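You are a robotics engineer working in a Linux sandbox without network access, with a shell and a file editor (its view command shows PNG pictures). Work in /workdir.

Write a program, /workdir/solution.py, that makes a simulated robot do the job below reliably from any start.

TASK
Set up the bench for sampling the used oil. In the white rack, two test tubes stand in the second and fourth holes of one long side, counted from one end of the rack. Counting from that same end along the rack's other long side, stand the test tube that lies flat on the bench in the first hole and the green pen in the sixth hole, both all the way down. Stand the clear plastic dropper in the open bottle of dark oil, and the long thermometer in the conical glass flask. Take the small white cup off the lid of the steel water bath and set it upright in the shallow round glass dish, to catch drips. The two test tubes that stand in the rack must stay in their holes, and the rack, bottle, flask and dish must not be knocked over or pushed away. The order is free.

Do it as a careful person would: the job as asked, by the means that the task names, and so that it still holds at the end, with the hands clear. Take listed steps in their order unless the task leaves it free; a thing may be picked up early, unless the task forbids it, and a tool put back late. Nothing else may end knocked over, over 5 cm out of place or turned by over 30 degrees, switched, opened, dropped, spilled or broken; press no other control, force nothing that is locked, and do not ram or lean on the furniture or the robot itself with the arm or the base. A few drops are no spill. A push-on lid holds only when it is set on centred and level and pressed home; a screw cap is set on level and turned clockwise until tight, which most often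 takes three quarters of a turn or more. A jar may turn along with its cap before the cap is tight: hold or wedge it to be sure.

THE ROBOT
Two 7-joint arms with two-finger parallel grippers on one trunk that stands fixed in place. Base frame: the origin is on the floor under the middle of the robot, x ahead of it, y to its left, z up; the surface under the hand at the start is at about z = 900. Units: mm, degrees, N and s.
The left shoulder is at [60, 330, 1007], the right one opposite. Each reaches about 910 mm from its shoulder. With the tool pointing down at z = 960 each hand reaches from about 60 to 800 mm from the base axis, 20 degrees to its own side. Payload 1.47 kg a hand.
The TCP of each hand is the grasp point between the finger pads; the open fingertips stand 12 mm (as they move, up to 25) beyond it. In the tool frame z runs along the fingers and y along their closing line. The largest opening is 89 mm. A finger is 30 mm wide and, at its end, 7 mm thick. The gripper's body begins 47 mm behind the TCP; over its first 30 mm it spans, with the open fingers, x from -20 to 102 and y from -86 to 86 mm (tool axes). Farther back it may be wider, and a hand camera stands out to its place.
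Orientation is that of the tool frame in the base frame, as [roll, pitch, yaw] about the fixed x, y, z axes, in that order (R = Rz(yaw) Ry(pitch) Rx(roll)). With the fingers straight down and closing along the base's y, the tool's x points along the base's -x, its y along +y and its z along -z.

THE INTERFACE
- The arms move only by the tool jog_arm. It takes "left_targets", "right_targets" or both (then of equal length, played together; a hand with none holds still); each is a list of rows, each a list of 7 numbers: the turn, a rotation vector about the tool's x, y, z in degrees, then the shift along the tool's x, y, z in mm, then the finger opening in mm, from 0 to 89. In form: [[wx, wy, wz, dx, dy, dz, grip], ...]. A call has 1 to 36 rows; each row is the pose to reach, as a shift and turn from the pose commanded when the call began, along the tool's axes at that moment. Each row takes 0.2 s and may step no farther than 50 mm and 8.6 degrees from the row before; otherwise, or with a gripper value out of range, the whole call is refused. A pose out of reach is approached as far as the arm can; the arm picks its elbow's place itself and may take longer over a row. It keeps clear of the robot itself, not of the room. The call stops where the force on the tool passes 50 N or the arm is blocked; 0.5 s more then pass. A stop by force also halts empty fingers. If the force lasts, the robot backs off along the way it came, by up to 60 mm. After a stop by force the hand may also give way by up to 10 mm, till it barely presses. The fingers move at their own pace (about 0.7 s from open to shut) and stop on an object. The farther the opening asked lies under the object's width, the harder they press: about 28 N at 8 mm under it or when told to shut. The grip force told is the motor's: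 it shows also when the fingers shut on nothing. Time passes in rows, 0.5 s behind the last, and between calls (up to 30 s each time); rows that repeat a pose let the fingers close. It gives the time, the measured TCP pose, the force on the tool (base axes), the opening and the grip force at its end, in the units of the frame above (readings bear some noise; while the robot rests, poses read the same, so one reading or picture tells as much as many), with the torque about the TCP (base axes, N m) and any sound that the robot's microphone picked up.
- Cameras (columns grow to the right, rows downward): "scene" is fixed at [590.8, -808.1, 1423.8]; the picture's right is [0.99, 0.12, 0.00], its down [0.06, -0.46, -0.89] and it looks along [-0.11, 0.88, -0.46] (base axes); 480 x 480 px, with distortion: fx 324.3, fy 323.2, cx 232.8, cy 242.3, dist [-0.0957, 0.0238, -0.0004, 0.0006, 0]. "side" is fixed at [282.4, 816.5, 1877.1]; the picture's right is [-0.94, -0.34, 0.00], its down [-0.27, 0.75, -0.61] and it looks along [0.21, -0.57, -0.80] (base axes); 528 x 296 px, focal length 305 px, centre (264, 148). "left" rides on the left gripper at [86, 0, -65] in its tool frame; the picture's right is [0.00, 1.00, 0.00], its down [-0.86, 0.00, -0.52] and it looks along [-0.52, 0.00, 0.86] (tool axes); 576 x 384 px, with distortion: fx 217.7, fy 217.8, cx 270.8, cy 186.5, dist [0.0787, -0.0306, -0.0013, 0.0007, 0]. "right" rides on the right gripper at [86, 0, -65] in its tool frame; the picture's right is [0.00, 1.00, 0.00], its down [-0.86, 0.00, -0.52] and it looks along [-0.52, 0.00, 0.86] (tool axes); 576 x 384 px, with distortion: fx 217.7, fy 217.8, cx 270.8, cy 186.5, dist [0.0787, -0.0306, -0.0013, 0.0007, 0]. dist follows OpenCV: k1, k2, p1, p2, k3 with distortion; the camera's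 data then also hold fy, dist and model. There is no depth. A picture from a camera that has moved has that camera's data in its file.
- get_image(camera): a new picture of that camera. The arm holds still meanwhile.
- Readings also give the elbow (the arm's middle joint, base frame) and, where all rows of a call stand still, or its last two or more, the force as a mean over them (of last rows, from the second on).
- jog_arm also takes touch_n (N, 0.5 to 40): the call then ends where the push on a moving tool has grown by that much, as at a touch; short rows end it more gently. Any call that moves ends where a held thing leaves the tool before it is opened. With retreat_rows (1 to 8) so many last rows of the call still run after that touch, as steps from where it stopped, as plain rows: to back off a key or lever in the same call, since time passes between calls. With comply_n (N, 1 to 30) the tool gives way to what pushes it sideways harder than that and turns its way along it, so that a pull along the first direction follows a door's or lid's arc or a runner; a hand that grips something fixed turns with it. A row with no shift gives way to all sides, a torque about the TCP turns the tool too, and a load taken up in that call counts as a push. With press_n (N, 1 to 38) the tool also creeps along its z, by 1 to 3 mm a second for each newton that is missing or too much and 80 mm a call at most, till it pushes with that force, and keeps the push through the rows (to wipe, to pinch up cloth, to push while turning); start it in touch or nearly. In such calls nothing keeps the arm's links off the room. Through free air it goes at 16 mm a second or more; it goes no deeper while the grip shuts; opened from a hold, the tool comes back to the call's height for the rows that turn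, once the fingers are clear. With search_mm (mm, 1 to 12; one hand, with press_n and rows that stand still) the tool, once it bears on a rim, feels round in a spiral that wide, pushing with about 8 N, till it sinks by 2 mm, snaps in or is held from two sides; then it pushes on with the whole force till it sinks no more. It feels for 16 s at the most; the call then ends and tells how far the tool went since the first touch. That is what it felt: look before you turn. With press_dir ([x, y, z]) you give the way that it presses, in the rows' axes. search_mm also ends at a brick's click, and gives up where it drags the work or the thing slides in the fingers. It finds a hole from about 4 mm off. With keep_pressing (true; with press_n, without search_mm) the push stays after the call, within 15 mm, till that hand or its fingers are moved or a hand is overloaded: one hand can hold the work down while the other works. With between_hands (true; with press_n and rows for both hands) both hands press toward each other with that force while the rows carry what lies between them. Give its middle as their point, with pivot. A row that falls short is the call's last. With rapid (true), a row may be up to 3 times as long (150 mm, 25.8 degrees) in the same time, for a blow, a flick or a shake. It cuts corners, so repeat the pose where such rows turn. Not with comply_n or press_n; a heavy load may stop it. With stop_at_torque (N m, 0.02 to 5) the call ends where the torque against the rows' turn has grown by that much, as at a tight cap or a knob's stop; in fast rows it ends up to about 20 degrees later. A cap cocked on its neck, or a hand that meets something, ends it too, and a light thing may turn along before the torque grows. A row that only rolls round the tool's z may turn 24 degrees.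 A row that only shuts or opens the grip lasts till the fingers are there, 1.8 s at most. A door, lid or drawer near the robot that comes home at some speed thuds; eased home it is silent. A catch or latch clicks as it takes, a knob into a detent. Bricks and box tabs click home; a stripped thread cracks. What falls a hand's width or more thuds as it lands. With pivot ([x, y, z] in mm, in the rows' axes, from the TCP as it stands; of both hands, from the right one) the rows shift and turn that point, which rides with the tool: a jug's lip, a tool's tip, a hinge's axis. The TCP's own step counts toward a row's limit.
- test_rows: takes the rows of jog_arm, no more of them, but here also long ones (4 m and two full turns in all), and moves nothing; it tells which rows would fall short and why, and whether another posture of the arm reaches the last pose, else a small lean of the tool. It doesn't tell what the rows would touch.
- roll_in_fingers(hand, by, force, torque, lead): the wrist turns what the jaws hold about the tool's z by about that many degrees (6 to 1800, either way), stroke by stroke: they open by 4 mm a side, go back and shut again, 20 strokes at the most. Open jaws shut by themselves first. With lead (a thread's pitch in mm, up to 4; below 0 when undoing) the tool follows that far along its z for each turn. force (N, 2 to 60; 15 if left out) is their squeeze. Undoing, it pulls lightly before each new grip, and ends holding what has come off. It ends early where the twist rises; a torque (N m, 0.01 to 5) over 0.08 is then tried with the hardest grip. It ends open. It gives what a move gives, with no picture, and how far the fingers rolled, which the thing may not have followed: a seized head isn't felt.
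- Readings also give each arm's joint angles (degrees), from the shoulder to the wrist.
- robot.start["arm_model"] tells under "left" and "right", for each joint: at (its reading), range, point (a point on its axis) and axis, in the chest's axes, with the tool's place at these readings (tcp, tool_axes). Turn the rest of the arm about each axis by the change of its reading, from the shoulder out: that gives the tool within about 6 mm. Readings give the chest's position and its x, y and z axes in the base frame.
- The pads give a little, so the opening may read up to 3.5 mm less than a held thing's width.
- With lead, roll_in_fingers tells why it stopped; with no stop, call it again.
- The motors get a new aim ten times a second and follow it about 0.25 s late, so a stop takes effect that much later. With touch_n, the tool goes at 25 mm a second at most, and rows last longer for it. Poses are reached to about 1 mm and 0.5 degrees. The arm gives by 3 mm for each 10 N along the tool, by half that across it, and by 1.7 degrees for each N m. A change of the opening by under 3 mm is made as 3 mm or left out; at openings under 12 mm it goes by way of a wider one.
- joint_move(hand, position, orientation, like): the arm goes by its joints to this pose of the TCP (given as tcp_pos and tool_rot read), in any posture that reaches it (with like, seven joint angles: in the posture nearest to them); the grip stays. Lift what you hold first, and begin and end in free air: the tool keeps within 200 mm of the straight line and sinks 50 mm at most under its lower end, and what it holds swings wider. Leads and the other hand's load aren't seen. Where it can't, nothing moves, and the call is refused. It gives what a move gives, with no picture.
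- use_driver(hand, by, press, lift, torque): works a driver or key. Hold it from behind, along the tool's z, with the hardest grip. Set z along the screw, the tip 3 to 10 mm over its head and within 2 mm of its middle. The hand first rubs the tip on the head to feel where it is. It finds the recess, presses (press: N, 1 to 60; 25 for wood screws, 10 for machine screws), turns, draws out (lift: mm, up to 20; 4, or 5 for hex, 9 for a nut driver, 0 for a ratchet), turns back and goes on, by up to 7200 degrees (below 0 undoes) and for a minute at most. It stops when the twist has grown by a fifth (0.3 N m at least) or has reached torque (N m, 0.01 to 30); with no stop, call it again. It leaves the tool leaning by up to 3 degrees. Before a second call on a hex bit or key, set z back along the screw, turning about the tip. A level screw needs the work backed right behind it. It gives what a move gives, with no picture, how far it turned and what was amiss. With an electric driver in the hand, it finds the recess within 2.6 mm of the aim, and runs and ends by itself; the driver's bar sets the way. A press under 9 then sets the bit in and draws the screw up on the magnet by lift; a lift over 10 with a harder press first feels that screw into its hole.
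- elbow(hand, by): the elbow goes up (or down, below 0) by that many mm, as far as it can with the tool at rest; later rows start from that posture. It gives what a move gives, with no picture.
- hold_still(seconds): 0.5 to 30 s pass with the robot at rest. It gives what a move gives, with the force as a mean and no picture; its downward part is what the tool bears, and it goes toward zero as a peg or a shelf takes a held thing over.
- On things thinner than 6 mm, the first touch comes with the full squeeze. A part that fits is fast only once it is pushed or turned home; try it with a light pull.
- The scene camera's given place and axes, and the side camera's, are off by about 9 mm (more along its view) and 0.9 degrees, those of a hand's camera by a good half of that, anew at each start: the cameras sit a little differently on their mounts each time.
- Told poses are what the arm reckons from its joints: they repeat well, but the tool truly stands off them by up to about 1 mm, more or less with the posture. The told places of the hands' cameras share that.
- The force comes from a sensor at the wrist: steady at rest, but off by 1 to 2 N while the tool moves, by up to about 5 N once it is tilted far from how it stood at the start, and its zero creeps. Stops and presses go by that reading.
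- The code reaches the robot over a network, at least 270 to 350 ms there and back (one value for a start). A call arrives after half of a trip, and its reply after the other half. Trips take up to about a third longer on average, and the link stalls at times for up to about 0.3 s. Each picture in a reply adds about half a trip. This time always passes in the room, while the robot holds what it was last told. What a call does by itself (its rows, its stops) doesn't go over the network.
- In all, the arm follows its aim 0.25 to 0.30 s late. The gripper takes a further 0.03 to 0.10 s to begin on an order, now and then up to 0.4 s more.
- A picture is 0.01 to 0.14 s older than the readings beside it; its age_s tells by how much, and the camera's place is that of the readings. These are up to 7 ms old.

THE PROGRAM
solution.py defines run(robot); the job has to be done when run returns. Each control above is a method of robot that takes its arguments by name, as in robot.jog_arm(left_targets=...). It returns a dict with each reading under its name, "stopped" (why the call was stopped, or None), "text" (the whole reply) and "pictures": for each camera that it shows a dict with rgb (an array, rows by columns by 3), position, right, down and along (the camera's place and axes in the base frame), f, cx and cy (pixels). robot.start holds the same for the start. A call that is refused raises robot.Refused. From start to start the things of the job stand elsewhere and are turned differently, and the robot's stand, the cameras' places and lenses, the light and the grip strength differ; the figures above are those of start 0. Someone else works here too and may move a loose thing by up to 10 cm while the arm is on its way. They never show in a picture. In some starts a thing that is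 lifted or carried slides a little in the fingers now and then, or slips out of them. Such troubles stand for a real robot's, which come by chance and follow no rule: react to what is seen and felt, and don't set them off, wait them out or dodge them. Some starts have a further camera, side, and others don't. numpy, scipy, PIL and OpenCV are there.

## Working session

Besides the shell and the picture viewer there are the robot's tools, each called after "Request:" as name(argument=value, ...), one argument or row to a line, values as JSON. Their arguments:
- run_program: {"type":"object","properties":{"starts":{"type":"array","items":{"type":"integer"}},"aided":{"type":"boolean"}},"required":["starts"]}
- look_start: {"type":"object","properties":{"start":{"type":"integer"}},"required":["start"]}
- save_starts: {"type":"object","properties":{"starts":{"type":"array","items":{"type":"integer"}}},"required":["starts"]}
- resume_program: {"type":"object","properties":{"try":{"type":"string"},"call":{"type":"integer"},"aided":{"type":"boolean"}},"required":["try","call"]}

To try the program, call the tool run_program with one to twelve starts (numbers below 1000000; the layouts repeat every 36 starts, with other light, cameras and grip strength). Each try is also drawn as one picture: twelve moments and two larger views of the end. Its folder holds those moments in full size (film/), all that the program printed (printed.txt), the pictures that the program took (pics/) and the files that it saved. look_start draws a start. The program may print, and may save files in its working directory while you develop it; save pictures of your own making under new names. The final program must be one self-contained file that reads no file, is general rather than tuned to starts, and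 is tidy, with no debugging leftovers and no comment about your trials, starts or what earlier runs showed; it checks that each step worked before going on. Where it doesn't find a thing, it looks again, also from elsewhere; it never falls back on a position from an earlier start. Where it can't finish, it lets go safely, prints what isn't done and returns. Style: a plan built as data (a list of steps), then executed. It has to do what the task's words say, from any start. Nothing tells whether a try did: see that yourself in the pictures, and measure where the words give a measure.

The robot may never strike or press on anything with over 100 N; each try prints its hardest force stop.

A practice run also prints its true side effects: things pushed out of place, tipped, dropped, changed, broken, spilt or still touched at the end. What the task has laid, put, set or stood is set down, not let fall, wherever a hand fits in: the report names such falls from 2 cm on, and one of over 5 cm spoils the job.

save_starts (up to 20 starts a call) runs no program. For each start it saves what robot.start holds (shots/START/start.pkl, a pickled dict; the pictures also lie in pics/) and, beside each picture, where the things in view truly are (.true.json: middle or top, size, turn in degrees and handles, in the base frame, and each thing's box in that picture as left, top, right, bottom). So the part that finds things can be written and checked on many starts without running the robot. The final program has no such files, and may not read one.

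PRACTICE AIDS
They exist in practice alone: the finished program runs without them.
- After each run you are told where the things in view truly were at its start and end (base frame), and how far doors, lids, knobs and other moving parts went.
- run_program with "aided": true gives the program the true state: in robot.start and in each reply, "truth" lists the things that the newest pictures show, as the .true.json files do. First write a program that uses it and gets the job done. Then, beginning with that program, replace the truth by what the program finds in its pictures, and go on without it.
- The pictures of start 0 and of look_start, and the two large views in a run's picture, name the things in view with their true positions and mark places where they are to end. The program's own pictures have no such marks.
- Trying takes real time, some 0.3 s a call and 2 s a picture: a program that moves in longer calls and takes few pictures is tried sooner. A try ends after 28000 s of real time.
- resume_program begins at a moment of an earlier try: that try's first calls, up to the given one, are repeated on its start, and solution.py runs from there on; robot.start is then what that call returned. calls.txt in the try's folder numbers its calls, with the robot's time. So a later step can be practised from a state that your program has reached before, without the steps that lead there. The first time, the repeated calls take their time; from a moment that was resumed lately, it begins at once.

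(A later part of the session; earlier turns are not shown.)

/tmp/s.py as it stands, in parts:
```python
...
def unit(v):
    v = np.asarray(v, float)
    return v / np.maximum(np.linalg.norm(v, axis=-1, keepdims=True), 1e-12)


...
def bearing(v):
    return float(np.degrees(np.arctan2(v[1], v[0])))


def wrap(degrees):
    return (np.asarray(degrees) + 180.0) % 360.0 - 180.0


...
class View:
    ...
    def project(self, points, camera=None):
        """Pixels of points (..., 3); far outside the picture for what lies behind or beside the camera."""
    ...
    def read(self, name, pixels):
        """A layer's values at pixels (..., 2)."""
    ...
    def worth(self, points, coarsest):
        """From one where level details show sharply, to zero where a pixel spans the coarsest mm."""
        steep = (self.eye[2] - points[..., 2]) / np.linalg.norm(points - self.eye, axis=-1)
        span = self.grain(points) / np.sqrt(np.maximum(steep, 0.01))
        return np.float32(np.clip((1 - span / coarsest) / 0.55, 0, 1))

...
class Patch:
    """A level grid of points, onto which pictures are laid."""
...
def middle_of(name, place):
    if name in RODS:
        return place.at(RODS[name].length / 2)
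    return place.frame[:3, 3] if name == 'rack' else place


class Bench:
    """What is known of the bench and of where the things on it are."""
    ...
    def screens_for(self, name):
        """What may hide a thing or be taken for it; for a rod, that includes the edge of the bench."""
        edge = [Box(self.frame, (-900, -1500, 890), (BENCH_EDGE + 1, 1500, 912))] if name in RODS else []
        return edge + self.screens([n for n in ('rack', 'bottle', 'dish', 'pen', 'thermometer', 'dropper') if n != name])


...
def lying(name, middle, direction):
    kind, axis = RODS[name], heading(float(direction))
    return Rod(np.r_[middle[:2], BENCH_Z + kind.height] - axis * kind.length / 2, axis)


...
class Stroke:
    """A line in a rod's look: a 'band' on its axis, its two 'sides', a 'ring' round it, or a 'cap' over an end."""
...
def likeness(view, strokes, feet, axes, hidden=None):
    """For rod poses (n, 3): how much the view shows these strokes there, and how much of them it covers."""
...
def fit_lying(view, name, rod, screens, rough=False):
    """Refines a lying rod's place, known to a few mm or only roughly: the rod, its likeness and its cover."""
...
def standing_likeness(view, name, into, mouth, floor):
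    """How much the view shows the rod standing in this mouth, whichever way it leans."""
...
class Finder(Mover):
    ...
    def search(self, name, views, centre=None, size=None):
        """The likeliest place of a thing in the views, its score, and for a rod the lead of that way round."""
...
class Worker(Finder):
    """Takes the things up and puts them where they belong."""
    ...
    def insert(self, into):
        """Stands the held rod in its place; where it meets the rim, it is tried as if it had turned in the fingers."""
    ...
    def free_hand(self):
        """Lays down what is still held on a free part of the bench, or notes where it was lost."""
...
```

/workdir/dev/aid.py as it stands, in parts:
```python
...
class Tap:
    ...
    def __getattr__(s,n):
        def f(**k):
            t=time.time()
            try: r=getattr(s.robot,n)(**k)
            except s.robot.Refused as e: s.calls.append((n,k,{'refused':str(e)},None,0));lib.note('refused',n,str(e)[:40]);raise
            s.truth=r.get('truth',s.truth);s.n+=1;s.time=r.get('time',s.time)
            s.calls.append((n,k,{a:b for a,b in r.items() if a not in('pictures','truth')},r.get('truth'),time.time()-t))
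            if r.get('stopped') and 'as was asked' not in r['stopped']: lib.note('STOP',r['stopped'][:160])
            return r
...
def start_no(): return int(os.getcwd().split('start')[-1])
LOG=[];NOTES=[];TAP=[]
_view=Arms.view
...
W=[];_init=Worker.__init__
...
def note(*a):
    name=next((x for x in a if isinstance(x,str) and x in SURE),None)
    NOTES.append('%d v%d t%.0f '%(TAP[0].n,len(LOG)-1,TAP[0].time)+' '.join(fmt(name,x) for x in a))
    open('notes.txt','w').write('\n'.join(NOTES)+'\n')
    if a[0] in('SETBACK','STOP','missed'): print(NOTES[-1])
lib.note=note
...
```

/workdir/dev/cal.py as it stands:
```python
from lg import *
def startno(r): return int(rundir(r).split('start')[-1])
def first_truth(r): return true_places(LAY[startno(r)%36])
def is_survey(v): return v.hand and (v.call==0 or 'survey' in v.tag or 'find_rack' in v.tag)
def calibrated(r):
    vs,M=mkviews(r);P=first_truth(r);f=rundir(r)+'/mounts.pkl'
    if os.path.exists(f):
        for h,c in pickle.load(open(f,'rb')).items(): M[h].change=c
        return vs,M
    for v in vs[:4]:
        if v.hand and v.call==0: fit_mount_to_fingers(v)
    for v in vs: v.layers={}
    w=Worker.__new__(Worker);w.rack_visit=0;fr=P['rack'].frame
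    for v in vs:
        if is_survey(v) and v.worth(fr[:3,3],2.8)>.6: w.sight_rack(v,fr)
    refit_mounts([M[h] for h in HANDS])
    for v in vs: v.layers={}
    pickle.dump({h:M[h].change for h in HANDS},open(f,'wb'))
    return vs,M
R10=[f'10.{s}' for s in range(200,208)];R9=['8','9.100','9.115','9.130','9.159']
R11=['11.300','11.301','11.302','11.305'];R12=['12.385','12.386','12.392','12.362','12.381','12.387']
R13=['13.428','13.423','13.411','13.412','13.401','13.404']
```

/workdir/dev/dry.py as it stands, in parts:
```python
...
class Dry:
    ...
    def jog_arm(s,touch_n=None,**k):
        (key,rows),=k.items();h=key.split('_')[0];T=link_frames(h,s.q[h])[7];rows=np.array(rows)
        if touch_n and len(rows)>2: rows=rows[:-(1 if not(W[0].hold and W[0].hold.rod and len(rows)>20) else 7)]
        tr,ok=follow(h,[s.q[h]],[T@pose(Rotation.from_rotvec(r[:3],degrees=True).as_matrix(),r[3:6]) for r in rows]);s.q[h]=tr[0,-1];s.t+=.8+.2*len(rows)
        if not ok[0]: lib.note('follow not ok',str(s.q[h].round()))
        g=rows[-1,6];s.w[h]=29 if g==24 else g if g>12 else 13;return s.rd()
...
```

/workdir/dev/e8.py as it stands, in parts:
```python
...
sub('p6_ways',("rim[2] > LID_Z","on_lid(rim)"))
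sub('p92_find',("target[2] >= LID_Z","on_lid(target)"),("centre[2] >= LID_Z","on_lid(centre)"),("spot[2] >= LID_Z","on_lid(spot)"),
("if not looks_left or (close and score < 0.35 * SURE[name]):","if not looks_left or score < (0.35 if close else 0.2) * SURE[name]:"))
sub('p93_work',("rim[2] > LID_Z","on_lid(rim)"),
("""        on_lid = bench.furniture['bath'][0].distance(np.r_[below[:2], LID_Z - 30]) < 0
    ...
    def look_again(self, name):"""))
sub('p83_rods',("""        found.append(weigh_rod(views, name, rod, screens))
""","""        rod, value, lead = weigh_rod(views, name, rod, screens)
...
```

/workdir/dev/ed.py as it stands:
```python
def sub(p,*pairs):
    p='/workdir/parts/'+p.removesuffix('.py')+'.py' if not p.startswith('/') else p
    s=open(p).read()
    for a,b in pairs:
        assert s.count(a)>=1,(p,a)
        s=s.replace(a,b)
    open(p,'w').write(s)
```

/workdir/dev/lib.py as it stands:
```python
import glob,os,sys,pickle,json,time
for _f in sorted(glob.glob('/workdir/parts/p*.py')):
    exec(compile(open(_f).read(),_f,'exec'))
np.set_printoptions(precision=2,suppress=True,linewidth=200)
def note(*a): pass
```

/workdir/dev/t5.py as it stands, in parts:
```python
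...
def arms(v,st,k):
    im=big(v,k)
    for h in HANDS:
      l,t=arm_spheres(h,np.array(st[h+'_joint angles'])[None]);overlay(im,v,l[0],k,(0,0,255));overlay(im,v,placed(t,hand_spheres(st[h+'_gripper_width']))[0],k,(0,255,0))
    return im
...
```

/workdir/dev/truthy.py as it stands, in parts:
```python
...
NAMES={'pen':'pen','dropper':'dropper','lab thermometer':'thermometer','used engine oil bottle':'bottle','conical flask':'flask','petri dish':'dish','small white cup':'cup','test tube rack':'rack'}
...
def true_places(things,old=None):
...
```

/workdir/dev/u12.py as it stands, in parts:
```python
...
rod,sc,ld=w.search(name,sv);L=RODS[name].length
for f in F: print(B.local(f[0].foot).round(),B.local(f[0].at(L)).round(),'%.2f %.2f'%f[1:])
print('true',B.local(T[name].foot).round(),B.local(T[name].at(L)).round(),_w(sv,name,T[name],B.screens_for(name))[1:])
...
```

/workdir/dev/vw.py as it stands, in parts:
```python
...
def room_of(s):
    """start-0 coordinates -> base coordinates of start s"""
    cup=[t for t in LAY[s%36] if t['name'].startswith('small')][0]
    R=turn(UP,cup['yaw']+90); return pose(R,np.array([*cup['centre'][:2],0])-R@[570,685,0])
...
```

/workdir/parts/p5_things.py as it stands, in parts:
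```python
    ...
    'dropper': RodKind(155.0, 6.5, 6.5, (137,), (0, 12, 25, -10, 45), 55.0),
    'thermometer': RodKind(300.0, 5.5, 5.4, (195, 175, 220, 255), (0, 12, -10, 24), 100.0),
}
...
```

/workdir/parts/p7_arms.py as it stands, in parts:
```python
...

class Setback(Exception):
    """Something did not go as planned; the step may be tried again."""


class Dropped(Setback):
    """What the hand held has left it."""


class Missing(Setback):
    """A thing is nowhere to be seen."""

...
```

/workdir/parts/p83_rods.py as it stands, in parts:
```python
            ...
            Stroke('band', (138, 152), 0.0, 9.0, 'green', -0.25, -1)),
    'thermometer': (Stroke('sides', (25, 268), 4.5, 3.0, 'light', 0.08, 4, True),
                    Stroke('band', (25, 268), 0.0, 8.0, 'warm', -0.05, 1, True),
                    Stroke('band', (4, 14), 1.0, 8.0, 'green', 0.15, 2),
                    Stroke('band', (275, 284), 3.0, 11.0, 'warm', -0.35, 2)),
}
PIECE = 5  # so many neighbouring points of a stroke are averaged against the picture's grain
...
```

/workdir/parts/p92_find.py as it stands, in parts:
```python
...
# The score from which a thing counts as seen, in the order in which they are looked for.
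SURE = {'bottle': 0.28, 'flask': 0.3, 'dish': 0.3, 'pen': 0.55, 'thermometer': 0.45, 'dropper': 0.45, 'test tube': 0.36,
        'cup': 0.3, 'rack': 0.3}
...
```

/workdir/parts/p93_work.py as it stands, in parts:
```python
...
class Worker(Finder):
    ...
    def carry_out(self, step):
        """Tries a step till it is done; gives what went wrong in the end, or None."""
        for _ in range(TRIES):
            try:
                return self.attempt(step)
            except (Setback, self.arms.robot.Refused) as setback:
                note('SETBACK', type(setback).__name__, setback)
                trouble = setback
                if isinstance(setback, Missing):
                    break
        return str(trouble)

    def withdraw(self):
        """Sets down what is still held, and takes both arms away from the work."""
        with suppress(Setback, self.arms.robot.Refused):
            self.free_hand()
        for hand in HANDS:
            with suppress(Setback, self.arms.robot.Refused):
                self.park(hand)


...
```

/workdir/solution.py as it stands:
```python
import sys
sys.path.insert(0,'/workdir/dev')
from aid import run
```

```bash
cd /workdir/dev; cat > w1.py <<'EOF'
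from cal import *
import lib
r='16.450';name='thermometer'
vs,M=calibrated(r);T=first_truth(r);B=Bench(room_of(startno(r)));B.places.update({k:T[k] for k in ('rack','bottle','flask','dish')})
t=[t for t in vs[69].truth if 'therm' in t['name']][0];print(t)
rod=lying(name,t['centre'],t['yaw']);ims=[]
for i in (53,54,67,68,69):
    v=vs[i];f=fit_lying(v,name,rod,B.screens_for(name),True)
    print(i,(f[0].foot-rod.foot).round(1),round(bearing(f[0].axis),1),'%.2f %.2f'%f[1:],[np.round(np.ravel(likeness(v,[s],f[0].foot[None],f[0].axis[None])),2) for s in LOOKS[name]], v.worth(rod.at(150),4.))
    P=Patch(rod.at(150),(340,40),0.4,t['yaw']);im=cv2.remap(v.rgb,v.project(P.points).astype(np.float32),None,cv2.INTER_CUBIC);ims.append(im.swapaxes(0,1)[...,::-1])
v=vs[49];rod=T[name];f=fit_lying(v,name,rod,[],True);print(f[1:],[np.round(np.ravel(likeness(v,[s],f[0].foot[None],f[0].axis[None])),2) for s in LOOKS[name]])
for i in (48,):
    v=vs[i];P=Patch(rod.at(150),(340,40),0.4,bearing(rod.axis));im=cv2.remap(v.rgb,v.project(P.points).astype(np.float32),None,cv2.INTER_CUBIC);ims.append(im.swapaxes(0,1)[...,::-1])
cv2.imwrite('a.png',np.vstack(ims))
EOF
python w1.py
```

```text
{'name': 'lab thermometer', 'centre': [763.0, -314.0, 906.0], 'size': [300.0, 11.0, 11.0], 'yaw': -29.0, 'tilt': 90, 'foot_top_z': [900.0, 911.0]}
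53 [-42.2  28.    0. ] -28.0 0.02 0.52 [array([0.06, 0.53]), array([-0.03,  0.53]), array([0., 0.]), array([0.01, 1.  ])] 0.7652338
54 [-26.8   3.1   0. ] -27.8 0.02 0.54 [array([0.  , 0.56]), array([0.04, 0.56]), array([0., 0.]), array([0.06, 1.  ])] 0.86365634
67 [1.7 1.1 0. ] -29.3 0.27 0.41 [array([0.2 , 0.35]), array([-0.07,  0.35]), array([0., 0.]), array([0.86, 1.  ])] 1.0
68 [-1.9  0.6  0. ] -28.8 0.32 0.61 [array([0.35, 0.7 ]), array([-0.21,  0.69]), array([0., 0.]), array([0.82, 1.  ])] 1.0
69 [-1.  -0.8  0. ] -28.6 0.25 0.65 [array([0.13, 0.77]), array([-0.11,  0.76]), array([0., 0.]), array([0.92, 1.  ])] 1.0
(0.8004285055378273, 1.0) [array([0.76, 1.  ]), array([0.88, 1.  ]), array([0.74, 1.  ]), array([0.91, 1.  ])]
```

View /workdir/dev/a.png

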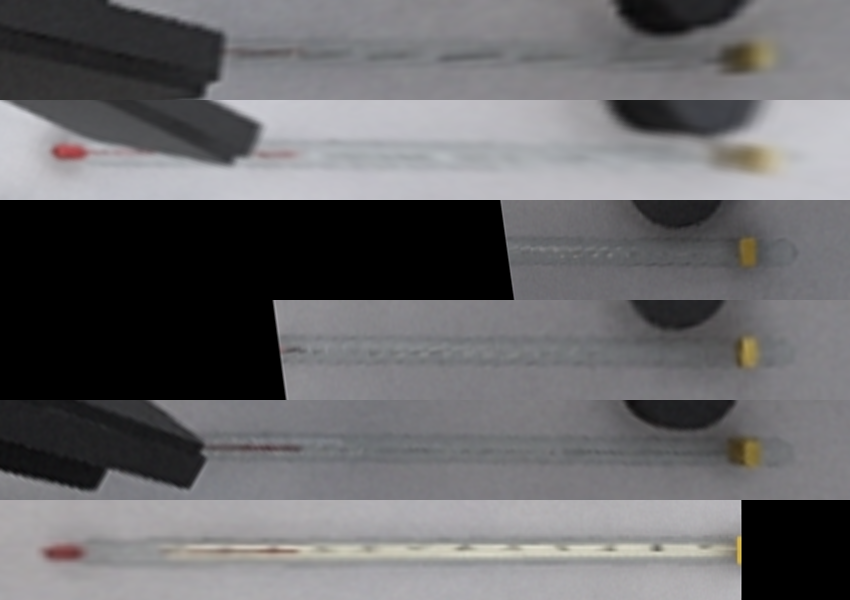

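```bash
cd /workdir/dev; cat > w2.py <<'EOF'
from cal import *
import lib
r='16.450';name='thermometer'
vs,M=calibrated(r);T=first_truth(r)
t=[t for t in vs[69].truth if 'therm' in t['name']][0]
def prof(v,rod,a,b,layer):
    n=np.cross(UP,rod.axis);s=np.arange(a,b,1.);pts=rod.at(s)
    across=unit(np.cross(rod.axis,v.eye-pts));o=np.arange(-12,12.1,1.5)
    px=v.project(pts[:,None]+o[:,None]*across[:,None]);ok=(v.read('clear',px)>.99).all(1)
    if ok.sum()<10: return None
    p=v.read(layer,px)[ok].mean(0);return ((p-(p[:2].mean()+p[-2:].mean())/2)*1000).round().astype(int)
rod=lying(name,t['centre'],-28.8)
for layer in ('light','green','warm'):
    print(layer)
    for i in (53,54,67,68,69): print(i,prof(vs[i],rod,110,230,layer))
    for i in (53,54,69): print(i,'low',prof(vs[i],rod,20,100,layer))
    print('normal',prof(vs[48],T[name],110,230,layer))
EOF
python w2.py
```

```text
light
53 [  23   18   11  -11  -48  -72 -134 -118  -88  -69  -59  -35  -13   -8   -8  -15  -26]
54 [ 22  17  -2 -33 -55 -70 -86 -83 -85 -94 -76 -37 -19 -17 -17 -18 -20]
67 [  4   3   0  -7 -52 -75 -55 -45  -1  -6 -74 -88 -27  -8  -5  -4  -3]
68 [  1   0  -1  -7 -55 -78 -49 -44 -27 -19 -55 -77 -31  -5  -4  -2   1]
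69 [ 17  14  11   9 -17 -73 -67 -82 -95 -53 -65 -92 -67 -23 -18 -17 -14]
53 low None
54 low None
69 low [  26   20    9    3  -12  -77  -94 -100 -362 -242  -45  -79 -124  -65  -34  -27  -20]
normal [  -3  -12  -26  -43 -109 -117   14  134   79   58 -129 -149  -68  -31  -16    1   14]
green
53 [-1  0  2  4  7 10 13 15 14 12  8  5  2  0  0  0  0]
54 [-2  0  2  5  9 12 15 14 13 10  7  2  1 -1  0  1  1]
67 [ 0 -1 -1 -2  4 12 15 16 16 14 14  9  1  0  1  0  1]
68 [-1  0  0  2  4 10 15 16 15 15 13  8  4  1 -1  1  1]
69 [-2 -1  1  3  5  9 14 17 18 18 16 13  8  3  1  1  1]
53 low None
54 low None
69 low [  0   1   0  -1   1   4   8  -8 -51 -42  -8   5   3   1  -1  -1   1]
normal [ 0  0  1  2  7 20 36 44 47 37 25 11  3  2  0  0  0]
warm
53 [ -3  -2  -3  -8 -12 -13 -15 -16 -15 -14 -10  -6  -1   0   1   1   4]
54 [ -2  -2  -5  -9 -13 -15 -15 -16 -15 -13  -8  -4  -1  -1   0   1   2]
67 [ -3  -3  -5  -4  -9 -17 -13  -6  -5 -14 -20 -14  -5  -2   0   2   4]
68 [  0  -1  -1  -2  -9 -15 -15 -13 -14 -15 -17 -15  -6  -1   0   0   0]
69 [  1   1   2   1  -3 -10 -13 -13 -14 -17 -18 -17 -10  -4  -2  -1  -1]
53 low None
54 low None
69 low [  1   1  -2  -2  -6 -11  -4  32  95  77   8 -22 -18  -7  -2  -1  -2]
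normal [ -2  -2  -2  -3  -3  15  59  90 100  71  28   3   0   1   2   2   2]
```

```bash
cd /workdir/dev; cat >> cal.py <<'EOF'
R16=[f'16.{s}' for s in (432,439,450,454,455,435,436,438)]
EOF
cat > w3.py <<'EOF'
# thermometer look: regression over logged runs
from cal import *
import lib
name='thermometer'
OLD=LOOKS[name]
NEW=(Stroke('band', (110, 268), 1.5, 10.0, 'green', -0.014, 3, True),
     Stroke('sides', (25, 268), 4.5, 3.0, 'light', 0.06, 2, True),
     Stroke('band', (4, 14), 1.0, 8.0, 'green', 0.15, 2),
     Stroke('band', (275, 284), 3.0, 11.0, 'warm', -0.35, 3))
def err(x,b):
    d=middle_of(name,x)-middle_of(name,b);return '%4.0f,%4.1f,%4.0f'%(d@b.axis,d@np.cross(UP,b.axis),wrap(bearing(x.axis)-bearing(b.axis)))
for r in eval(sys.argv[1]):
    vs,M=calibrated(r);T=first_truth(r);B=Bench(room_of(startno(r)));B.places.update({k:T[k] for k in ('rack','bottle','flask','dish','pen')})
    w=Worker.__new__(Worker);w.bench=B;n=next(i for i,v in enumerate(vs) if v.hand and not is_survey(v));sv=[v for v in vs[:n] if v.hand];out=r
    for look in (NEW,) if len(sys.argv)>2 else (OLD,NEW):
        LOOKS[name]=look
        F=[];_w=lib.weigh_rod
        def wr(*a): F.append(_w(*a));return F[-1]
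        lib.weigh_rod=wr;rod,sc,ld=w.search(name,sv);lib.weigh_rod=_w
        wrong=max([f[1] for f in F if np.linalg.norm(middle_of(name,f[0])-middle_of(name,T[name]))>25],default=0)
        out+=' | %s s%.2f l%.2f w%.2f'%(err(rod,T[name]),sc,ld,wrong)
        hv=[v for v in vs if 'come_over' in v.tag][-2:]
        for v in hv:
            t=true_places(v.truth or []).get(name)
            if t is not None:
                f=fit_lying(v,name,t,B.screens_for(name));out+=' h %s %.2f'%(err(f[0],t)[:9],f[1]/max(f[2],.01))
    if r=='16.450':
        t=lying(name,[763,-314],-29)
        for idx,c in (((53,54),[834,-238,900]),((53,54),[650,-178,900]),(range(55,67),None)):
            rod,sc,ld=w.search(name,[vs[i] for i in idx],c and np.array(c,float),c and 600);print('   dropped',err(rod,t),sc,ld)
    print(out,flush=True)
EOF
(timeout 560 python w3.py "R16+R13[:3]" > o1.txt &  timeout 560 python w3.py "R13[3:]+R12" > o2.txt; wait); cat o1.txt o2.txt
```

```text
16.432 |   -1, 1.4,  -0 s0.65 l0.27 w0.18 h    1, 0.5 0.82 h    2, 0.0 0.79 |   -0, 1.2,  -1 s0.78 l0.32 w0.31 h    1, 0.5 0.89 h    1,-0.0 0.84
16.439 |    2, 2.8,  -0 s0.68 l0.26 w0.37 h    0, 1.5 0.84 h    0, 0.0 0.92 |   -0, 1.1,  -0 s0.80 l0.30 w0.38 h    0, 1.5 0.88 h   -0, 1.0 0.94
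   dropped    2, 2.3,   0 0.3427845869035806 0.1582579190141934
   dropped    2, 2.3,   0 0.3427845869035806 0.1582579190141934
   dropped   -2,-1.6,   1 0.5080117717278791 0.22655330667200457
16.450 |    1,-2.3,  -0 s0.63 l0.31 w0.05 h    0, 0.5 0.85 h   -2, 0.5 0.81 |    1,-2.2,   0 s0.76 l0.26 w0.42 h    0, 0.5 0.92 h   -2, 0.5 0.88
16.454 |   -1,-0.4,   1 s0.46 l0.21 w0.00 h    0, 0.0 0.67 h    1,-0.5 0.81 |   -1,-0.4,   0 s0.65 l0.28 w0.31 h    0, 0.0 0.77 h    1,-0.5 0.84
16.455 |    3, 0.2,  -0 s0.55 l0.24 w0.01 h   -1, 2.0 0.83 h   -3, 1.0 0.81 |    2, 0.1,  -0 s0.72 l0.29 w0.30 h   -0, 2.0 0.95 h   -2, 1.0 0.85
16.435 |   -0, 3.8,  -0 s0.54 l0.22 w0.11 h   -0, 2.5 0.69 h   -0, 2.0 0.79 |    0, 3.6,  -0 s0.71 l0.28 w0.38 h   -1, 2.5 0.81 h   -0, 1.5 0.84
16.436 |    1, 1.1,  -0 s0.69 l0.26 w0.09 h   -0, 1.0 0.81 h   -3,-0.0 0.71 |    1, 1.4,  -0 s0.75 l0.20 w0.27 h   -1, 1.0 0.88 h   -3, 0.0 0.82
16.438 |    3, 0.1,  -0 s0.66 l0.28 w0.00 h   -1,-0.5 0.84 h   -2, 0.5 0.82 |    3, 0.4,  -0 s0.76 l0.31 w0.34 h   -1,-0.5 0.89 h   -4, 0.5 0.88
13.428 |    2,-1.6,   0 s0.78 l0.33 w0.15 h   -1, 0.5 0.85 h   -2, 0.0 0.86 |    1,-1.7,   0 s0.85 l0.39 w0.26 h   -1, 0.5 0.90 h   -2, 0.0 0.89
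13.423 |    1, 0.7,  -0 s0.62 l0.19 w0.20 h   -1, 1.0 0.80 h   -2, 0.5 0.77 |    4, 2.7,  -1 s0.76 l0.22 w0.43 h    0, 0.0 0.77 h   -3, 0.0 0.74
13.411 |   -0,-1.2,  -1 s0.47 l0.09 w0.09 h   -0, 1.5 0.75 h   -0, 1.0 0.74 |   -2,-0.9,  -0 s0.60 l0.12 w0.27 h   -0, 1.5 0.88 h   -0, 1.0 0.82
13.412 |   -0, 1.8,  -1 s0.37 l0.07 w0.12 h   -4,-2.0 0.67 h   -6, 0.0 0.76 |   -2, 1.9,  -0 s0.49 l0.06 w0.23 h   -4,-2.0 0.80 h   -5, 0.0 0.82
13.401 |   -1, 2.5,   1 s0.61 l0.25 w0.06 h   -1,-0.0 0.80 h   -3,-0.5 0.81 |   -1, 2.5,   1 s0.75 l0.24 w0.25 h   -1,-0.0 0.87 h   -3,-1.0 0.84
13.404 |    3,-1.1,  -0 s0.62 l0.25 w0.23 h   -2, 0.5 0.81 h   -1,-0.5 0.85 |    3,-1.1,  -0 s0.77 l0.32 w0.47 h   -1, 0.0 0.91 h   -1,-0.5 0.89
12.385 |    2,-1.2,   0 s0.63 l0.28 w0.34 h    0, 0.0 0.80 h    0, 1.0 0.79 |    2,-1.2,   1 s0.76 l0.31 w0.33 h    0, 0.0 0.91 h    0, 0.5 0.84
12.386 |    2,-0.5,  -1 s0.72 l0.32 w0.03 h    0, 1.0 0.84 h    5, 1.0 0.76 |    2,-0.7,  -1 s0.80 l0.33 w0.38 h    0, 1.0 0.90 h    4, 0.5 0.83
12.392 |   -0, 2.1,   0 s0.71 l0.31 w0.17 h   -3,-1.5 0.79 h   -4,-1.0 0.78 |   -1, 2.1,   1 s0.82 l0.33 w0.30 h   -3,-1.5 0.87 h   -3,-1.0 0.80
12.362 |   -0, 0.3,   0 s0.55 l0.26 w0.16 h    1, 1.5 0.81 h    1, 0.5 0.92 |    1,-1.4,   1 s0.73 l0.31 w0.22 h    1, 1.5 0.90 h    1, 0.5 0.95
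12.381 |   -2, 0.2,  -1 s0.71 l0.30 w0.04 h    0, 2.0 0.87 h   -1, 1.5 0.84 |   -2, 0.5,  -0 s0.81 l0.36 w0.39 h    0, 2.0 0.92 h   -1, 1.5 0.86
12.387 |   -7,-2.7,  -1 s0.59 l0.19 w0.16 h -148, 0.0 0.00 h -148, 0.0 0.00 |   -7,-2.7,  -1 s0.74 l0.20 w0.34 h -148, 0.0 0.00 h -148, 0.0 0.00
```

```bash
cd /workdir/dev; cat ed.py; python - <<'EOF'
from ed import *
sub('p83_rods',("""    'thermometer': (Stroke('sides', (25, 268), 4.5, 3.0, 'light', 0.08, 4, True),
                    Stroke('band', (25, 268), 0.0, 8.0, 'warm', -0.05, 1, True),
                    Stroke('band', (4, 14), 1.0, 8.0, 'green', 0.15, 2),
                    Stroke('band', (275, 284), 3.0, 11.0, 'warm', -0.35, 2)),
""","""    'thermometer': (Stroke('band', (110, 268), 1.5, 10.0, 'green', -0.014, 3, True),
                    Stroke('sides', (25, 268), 4.5, 3.0, 'light', 0.06, 2, True),
                    Stroke('band', (4, 14), 1.0, 8.0, 'green', 0.15, 2.5),
                    Stroke('band', (275, 284), 3.0, 11.0, 'warm', -0.3, 3.5)),
"""))
sub('p92_find',("'thermometer': 0.45","'thermometer': 0.5"))
sub('p7_arms',('''class Setback(Exception):
    """Something did not go as planned; the step may be tried again."""


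class Dropped(Setback):
    """What the hand held has left it."""


class Missing(Setback):
''','''class Trouble(Exception):
    """Something did not go as planned."""


class Setback(Trouble):
    """A move could not be made, or did not do what it should."""


class Dropped(Trouble):
    """What the hand held has left it."""


class Missing(Trouble):
'''))
sub('p93_work',("except (Setback, self.arms.robot.Refused) as setback:","except (Trouble, self.arms.robot.Refused) as setback:"),
("""        with suppress(Setback, self.arms.robot.Refused):
            self.free_hand()
        for hand in HANDS:
            with suppress(Setback, self.arms.robot.Refused):""","""        with suppress(Trouble, self.arms.robot.Refused):
            self.free_hand()
        for hand in HANDS:
            with suppress(Trouble, self.arms.robot.Refused):"""))
EOF
cat > w4.py <<'EOF'
from cal import *
r='16.450';name='thermometer'
vs,M=calibrated(r);T=first_truth(r);B=Bench(room_of(startno(r)));B.places.update({k:T[k] for k in ('rack','bottle','flask','dish')})
w=Worker.__new__(Worker);w.bench=B
t=lying(name,[763,-314],-29)
for idx in ((53,54),(67,),(68,),(69,),(53,54,69),range(55,67),range(70,82)):
    rod,sc,ld=w.search(name,[vs[i] for i in idx],np.array([650,-178,900.]),600);print(idx,(rod.foot-t.foot).round(),round(bearing(rod.axis)),sc,ld)
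for r in R16:
    vs,M=calibrated(r);v=vs[-1]
    if 'is_in_place' in v.tag:
        P=true_places(v.truth);print(r,standing_likeness(v,name,'flask',P['flask'],903.5),'empty',[round(standing_likeness(u,name,'flask',P['flask'],903.5),2) for u in vs if 'refresh' in u.tag][-1:])
EOF
python w4.py
```

```text
def sub(p,*pairs):
    p='/workdir/parts/'+p.removesuffix('.py')+'.py' if not p.startswith('/') else p
    s=open(p).read()
    for a,b in pairs:
        assert s.count(a)>=1,(p,a)
        s=s.replace(a,b)
    open(p,'w').write(s)
(53, 54) [ 3. -0.  0.] -29 0.3686015051542937 0.1975227347959401
(67,) [-0.  1.  0.] -29 0.43293643953002797 0.22258965318737098
(68,) [-2.  1.  0.] -29 0.5760812753808962 0.26829243671407643
(69,) [-2. -1.  0.] -28 0.5504876922018471 0.343914775688433
(53, 54, 69) [-1. -1.  0.] -28 0.5345683014020856 0.3110534744169736
range(55, 67) [-5. -4.  0.] -28 0.5292887432784575 0.2634586131758597
range(70, 82) [-6. -4.  0.] -27 0.511019361213423 0.2542746184095159
16.432 0.7049212470763594 empty [0.05]
16.439 0.7720756581804008 empty [0.05]
16.454 0.6214662172333766 empty [0.06]
16.455 0.7323502312162542 empty [0.06]
16.435 0.8059434529496592 empty [0.07]
16.436 0.814162462474807 empty [0.07]
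16.438 0.7285035732296237 empty [0.04]
```

```bash
cd /workdir/dev; python - <<'EOF'
from ed import *
sub('p92_find',("'thermometer': 0.5","'thermometer': 0.45"))
sub('/workdir/dev/aid.py',("""            t=time.time()
            try: r=getattr(s.robot,n)(**k)
""","""            t=time.time();h=W and W[0].hold;drop=False
            if h and h.name in DROP and n in('jog_arm','joint_move') and 'touch_n' not in k:
                DROP[h.name]-=1
                if DROP[h.name]<=0:
                    del DROP[h.name];drop=True;key=h.hand+'_targets'
                    if key in k: k[key]=k[key][:int(RNG.integers(1,len(k[key])+1))]
            try:
                r=getattr(s.robot,n)(**k)
                if drop:
                    z=r[h.hand+'_tcp_pos'];wd=r[h.hand+'_gripper_width']
                    s.robot.jog_arm(**{h.hand+'_targets':[[0,0,0,0,0,0,wd+22]]*4});r=s.robot.jog_arm(**{h.hand+'_targets':[[0,0,0,0,0,0,0]]*6})
                    r['stopped']='the held thing left the tool';lib.note('LETFALL',h.name,str(z),str([(t['centre'],t.get('yaw'),t.get('tilt')) for t in r.get('truth',[]) if NAMES.get(t['name'],t['name'])==h.name and (h.name!='test tube' or abs(t['centre'][2]-979)>1)]))
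"""),("LOG=[];NOTES=[];TAP=[]","LOG=[];NOTES=[];TAP=[];DROP={};RNG=np.random.default_rng(start_no())"),
("if a[0] in('SETBACK','STOP','missed'): print(NOTES[-1])","if a[0] in('SETBACK','missed','LETFALL') and 'left the tool' not in NOTES[-1] or a[0]=='STOP' and 'left the tool' not in NOTES[-1]: print(NOTES[-1][:130])"))
EOF
cat > stub_drop.txt <<'EOF'
import sys
sys.path.insert(0,'/workdir/dev')
import aid
from aid import run
aid.DROP.update({n:int(aid.RNG.choice([1,1,2,3,4,5])) for n in ('test tube','pen','dropper','cup','thermometer')})
EOF
cp stub_drop.txt ../solution.py
```

```text
(no output)
```

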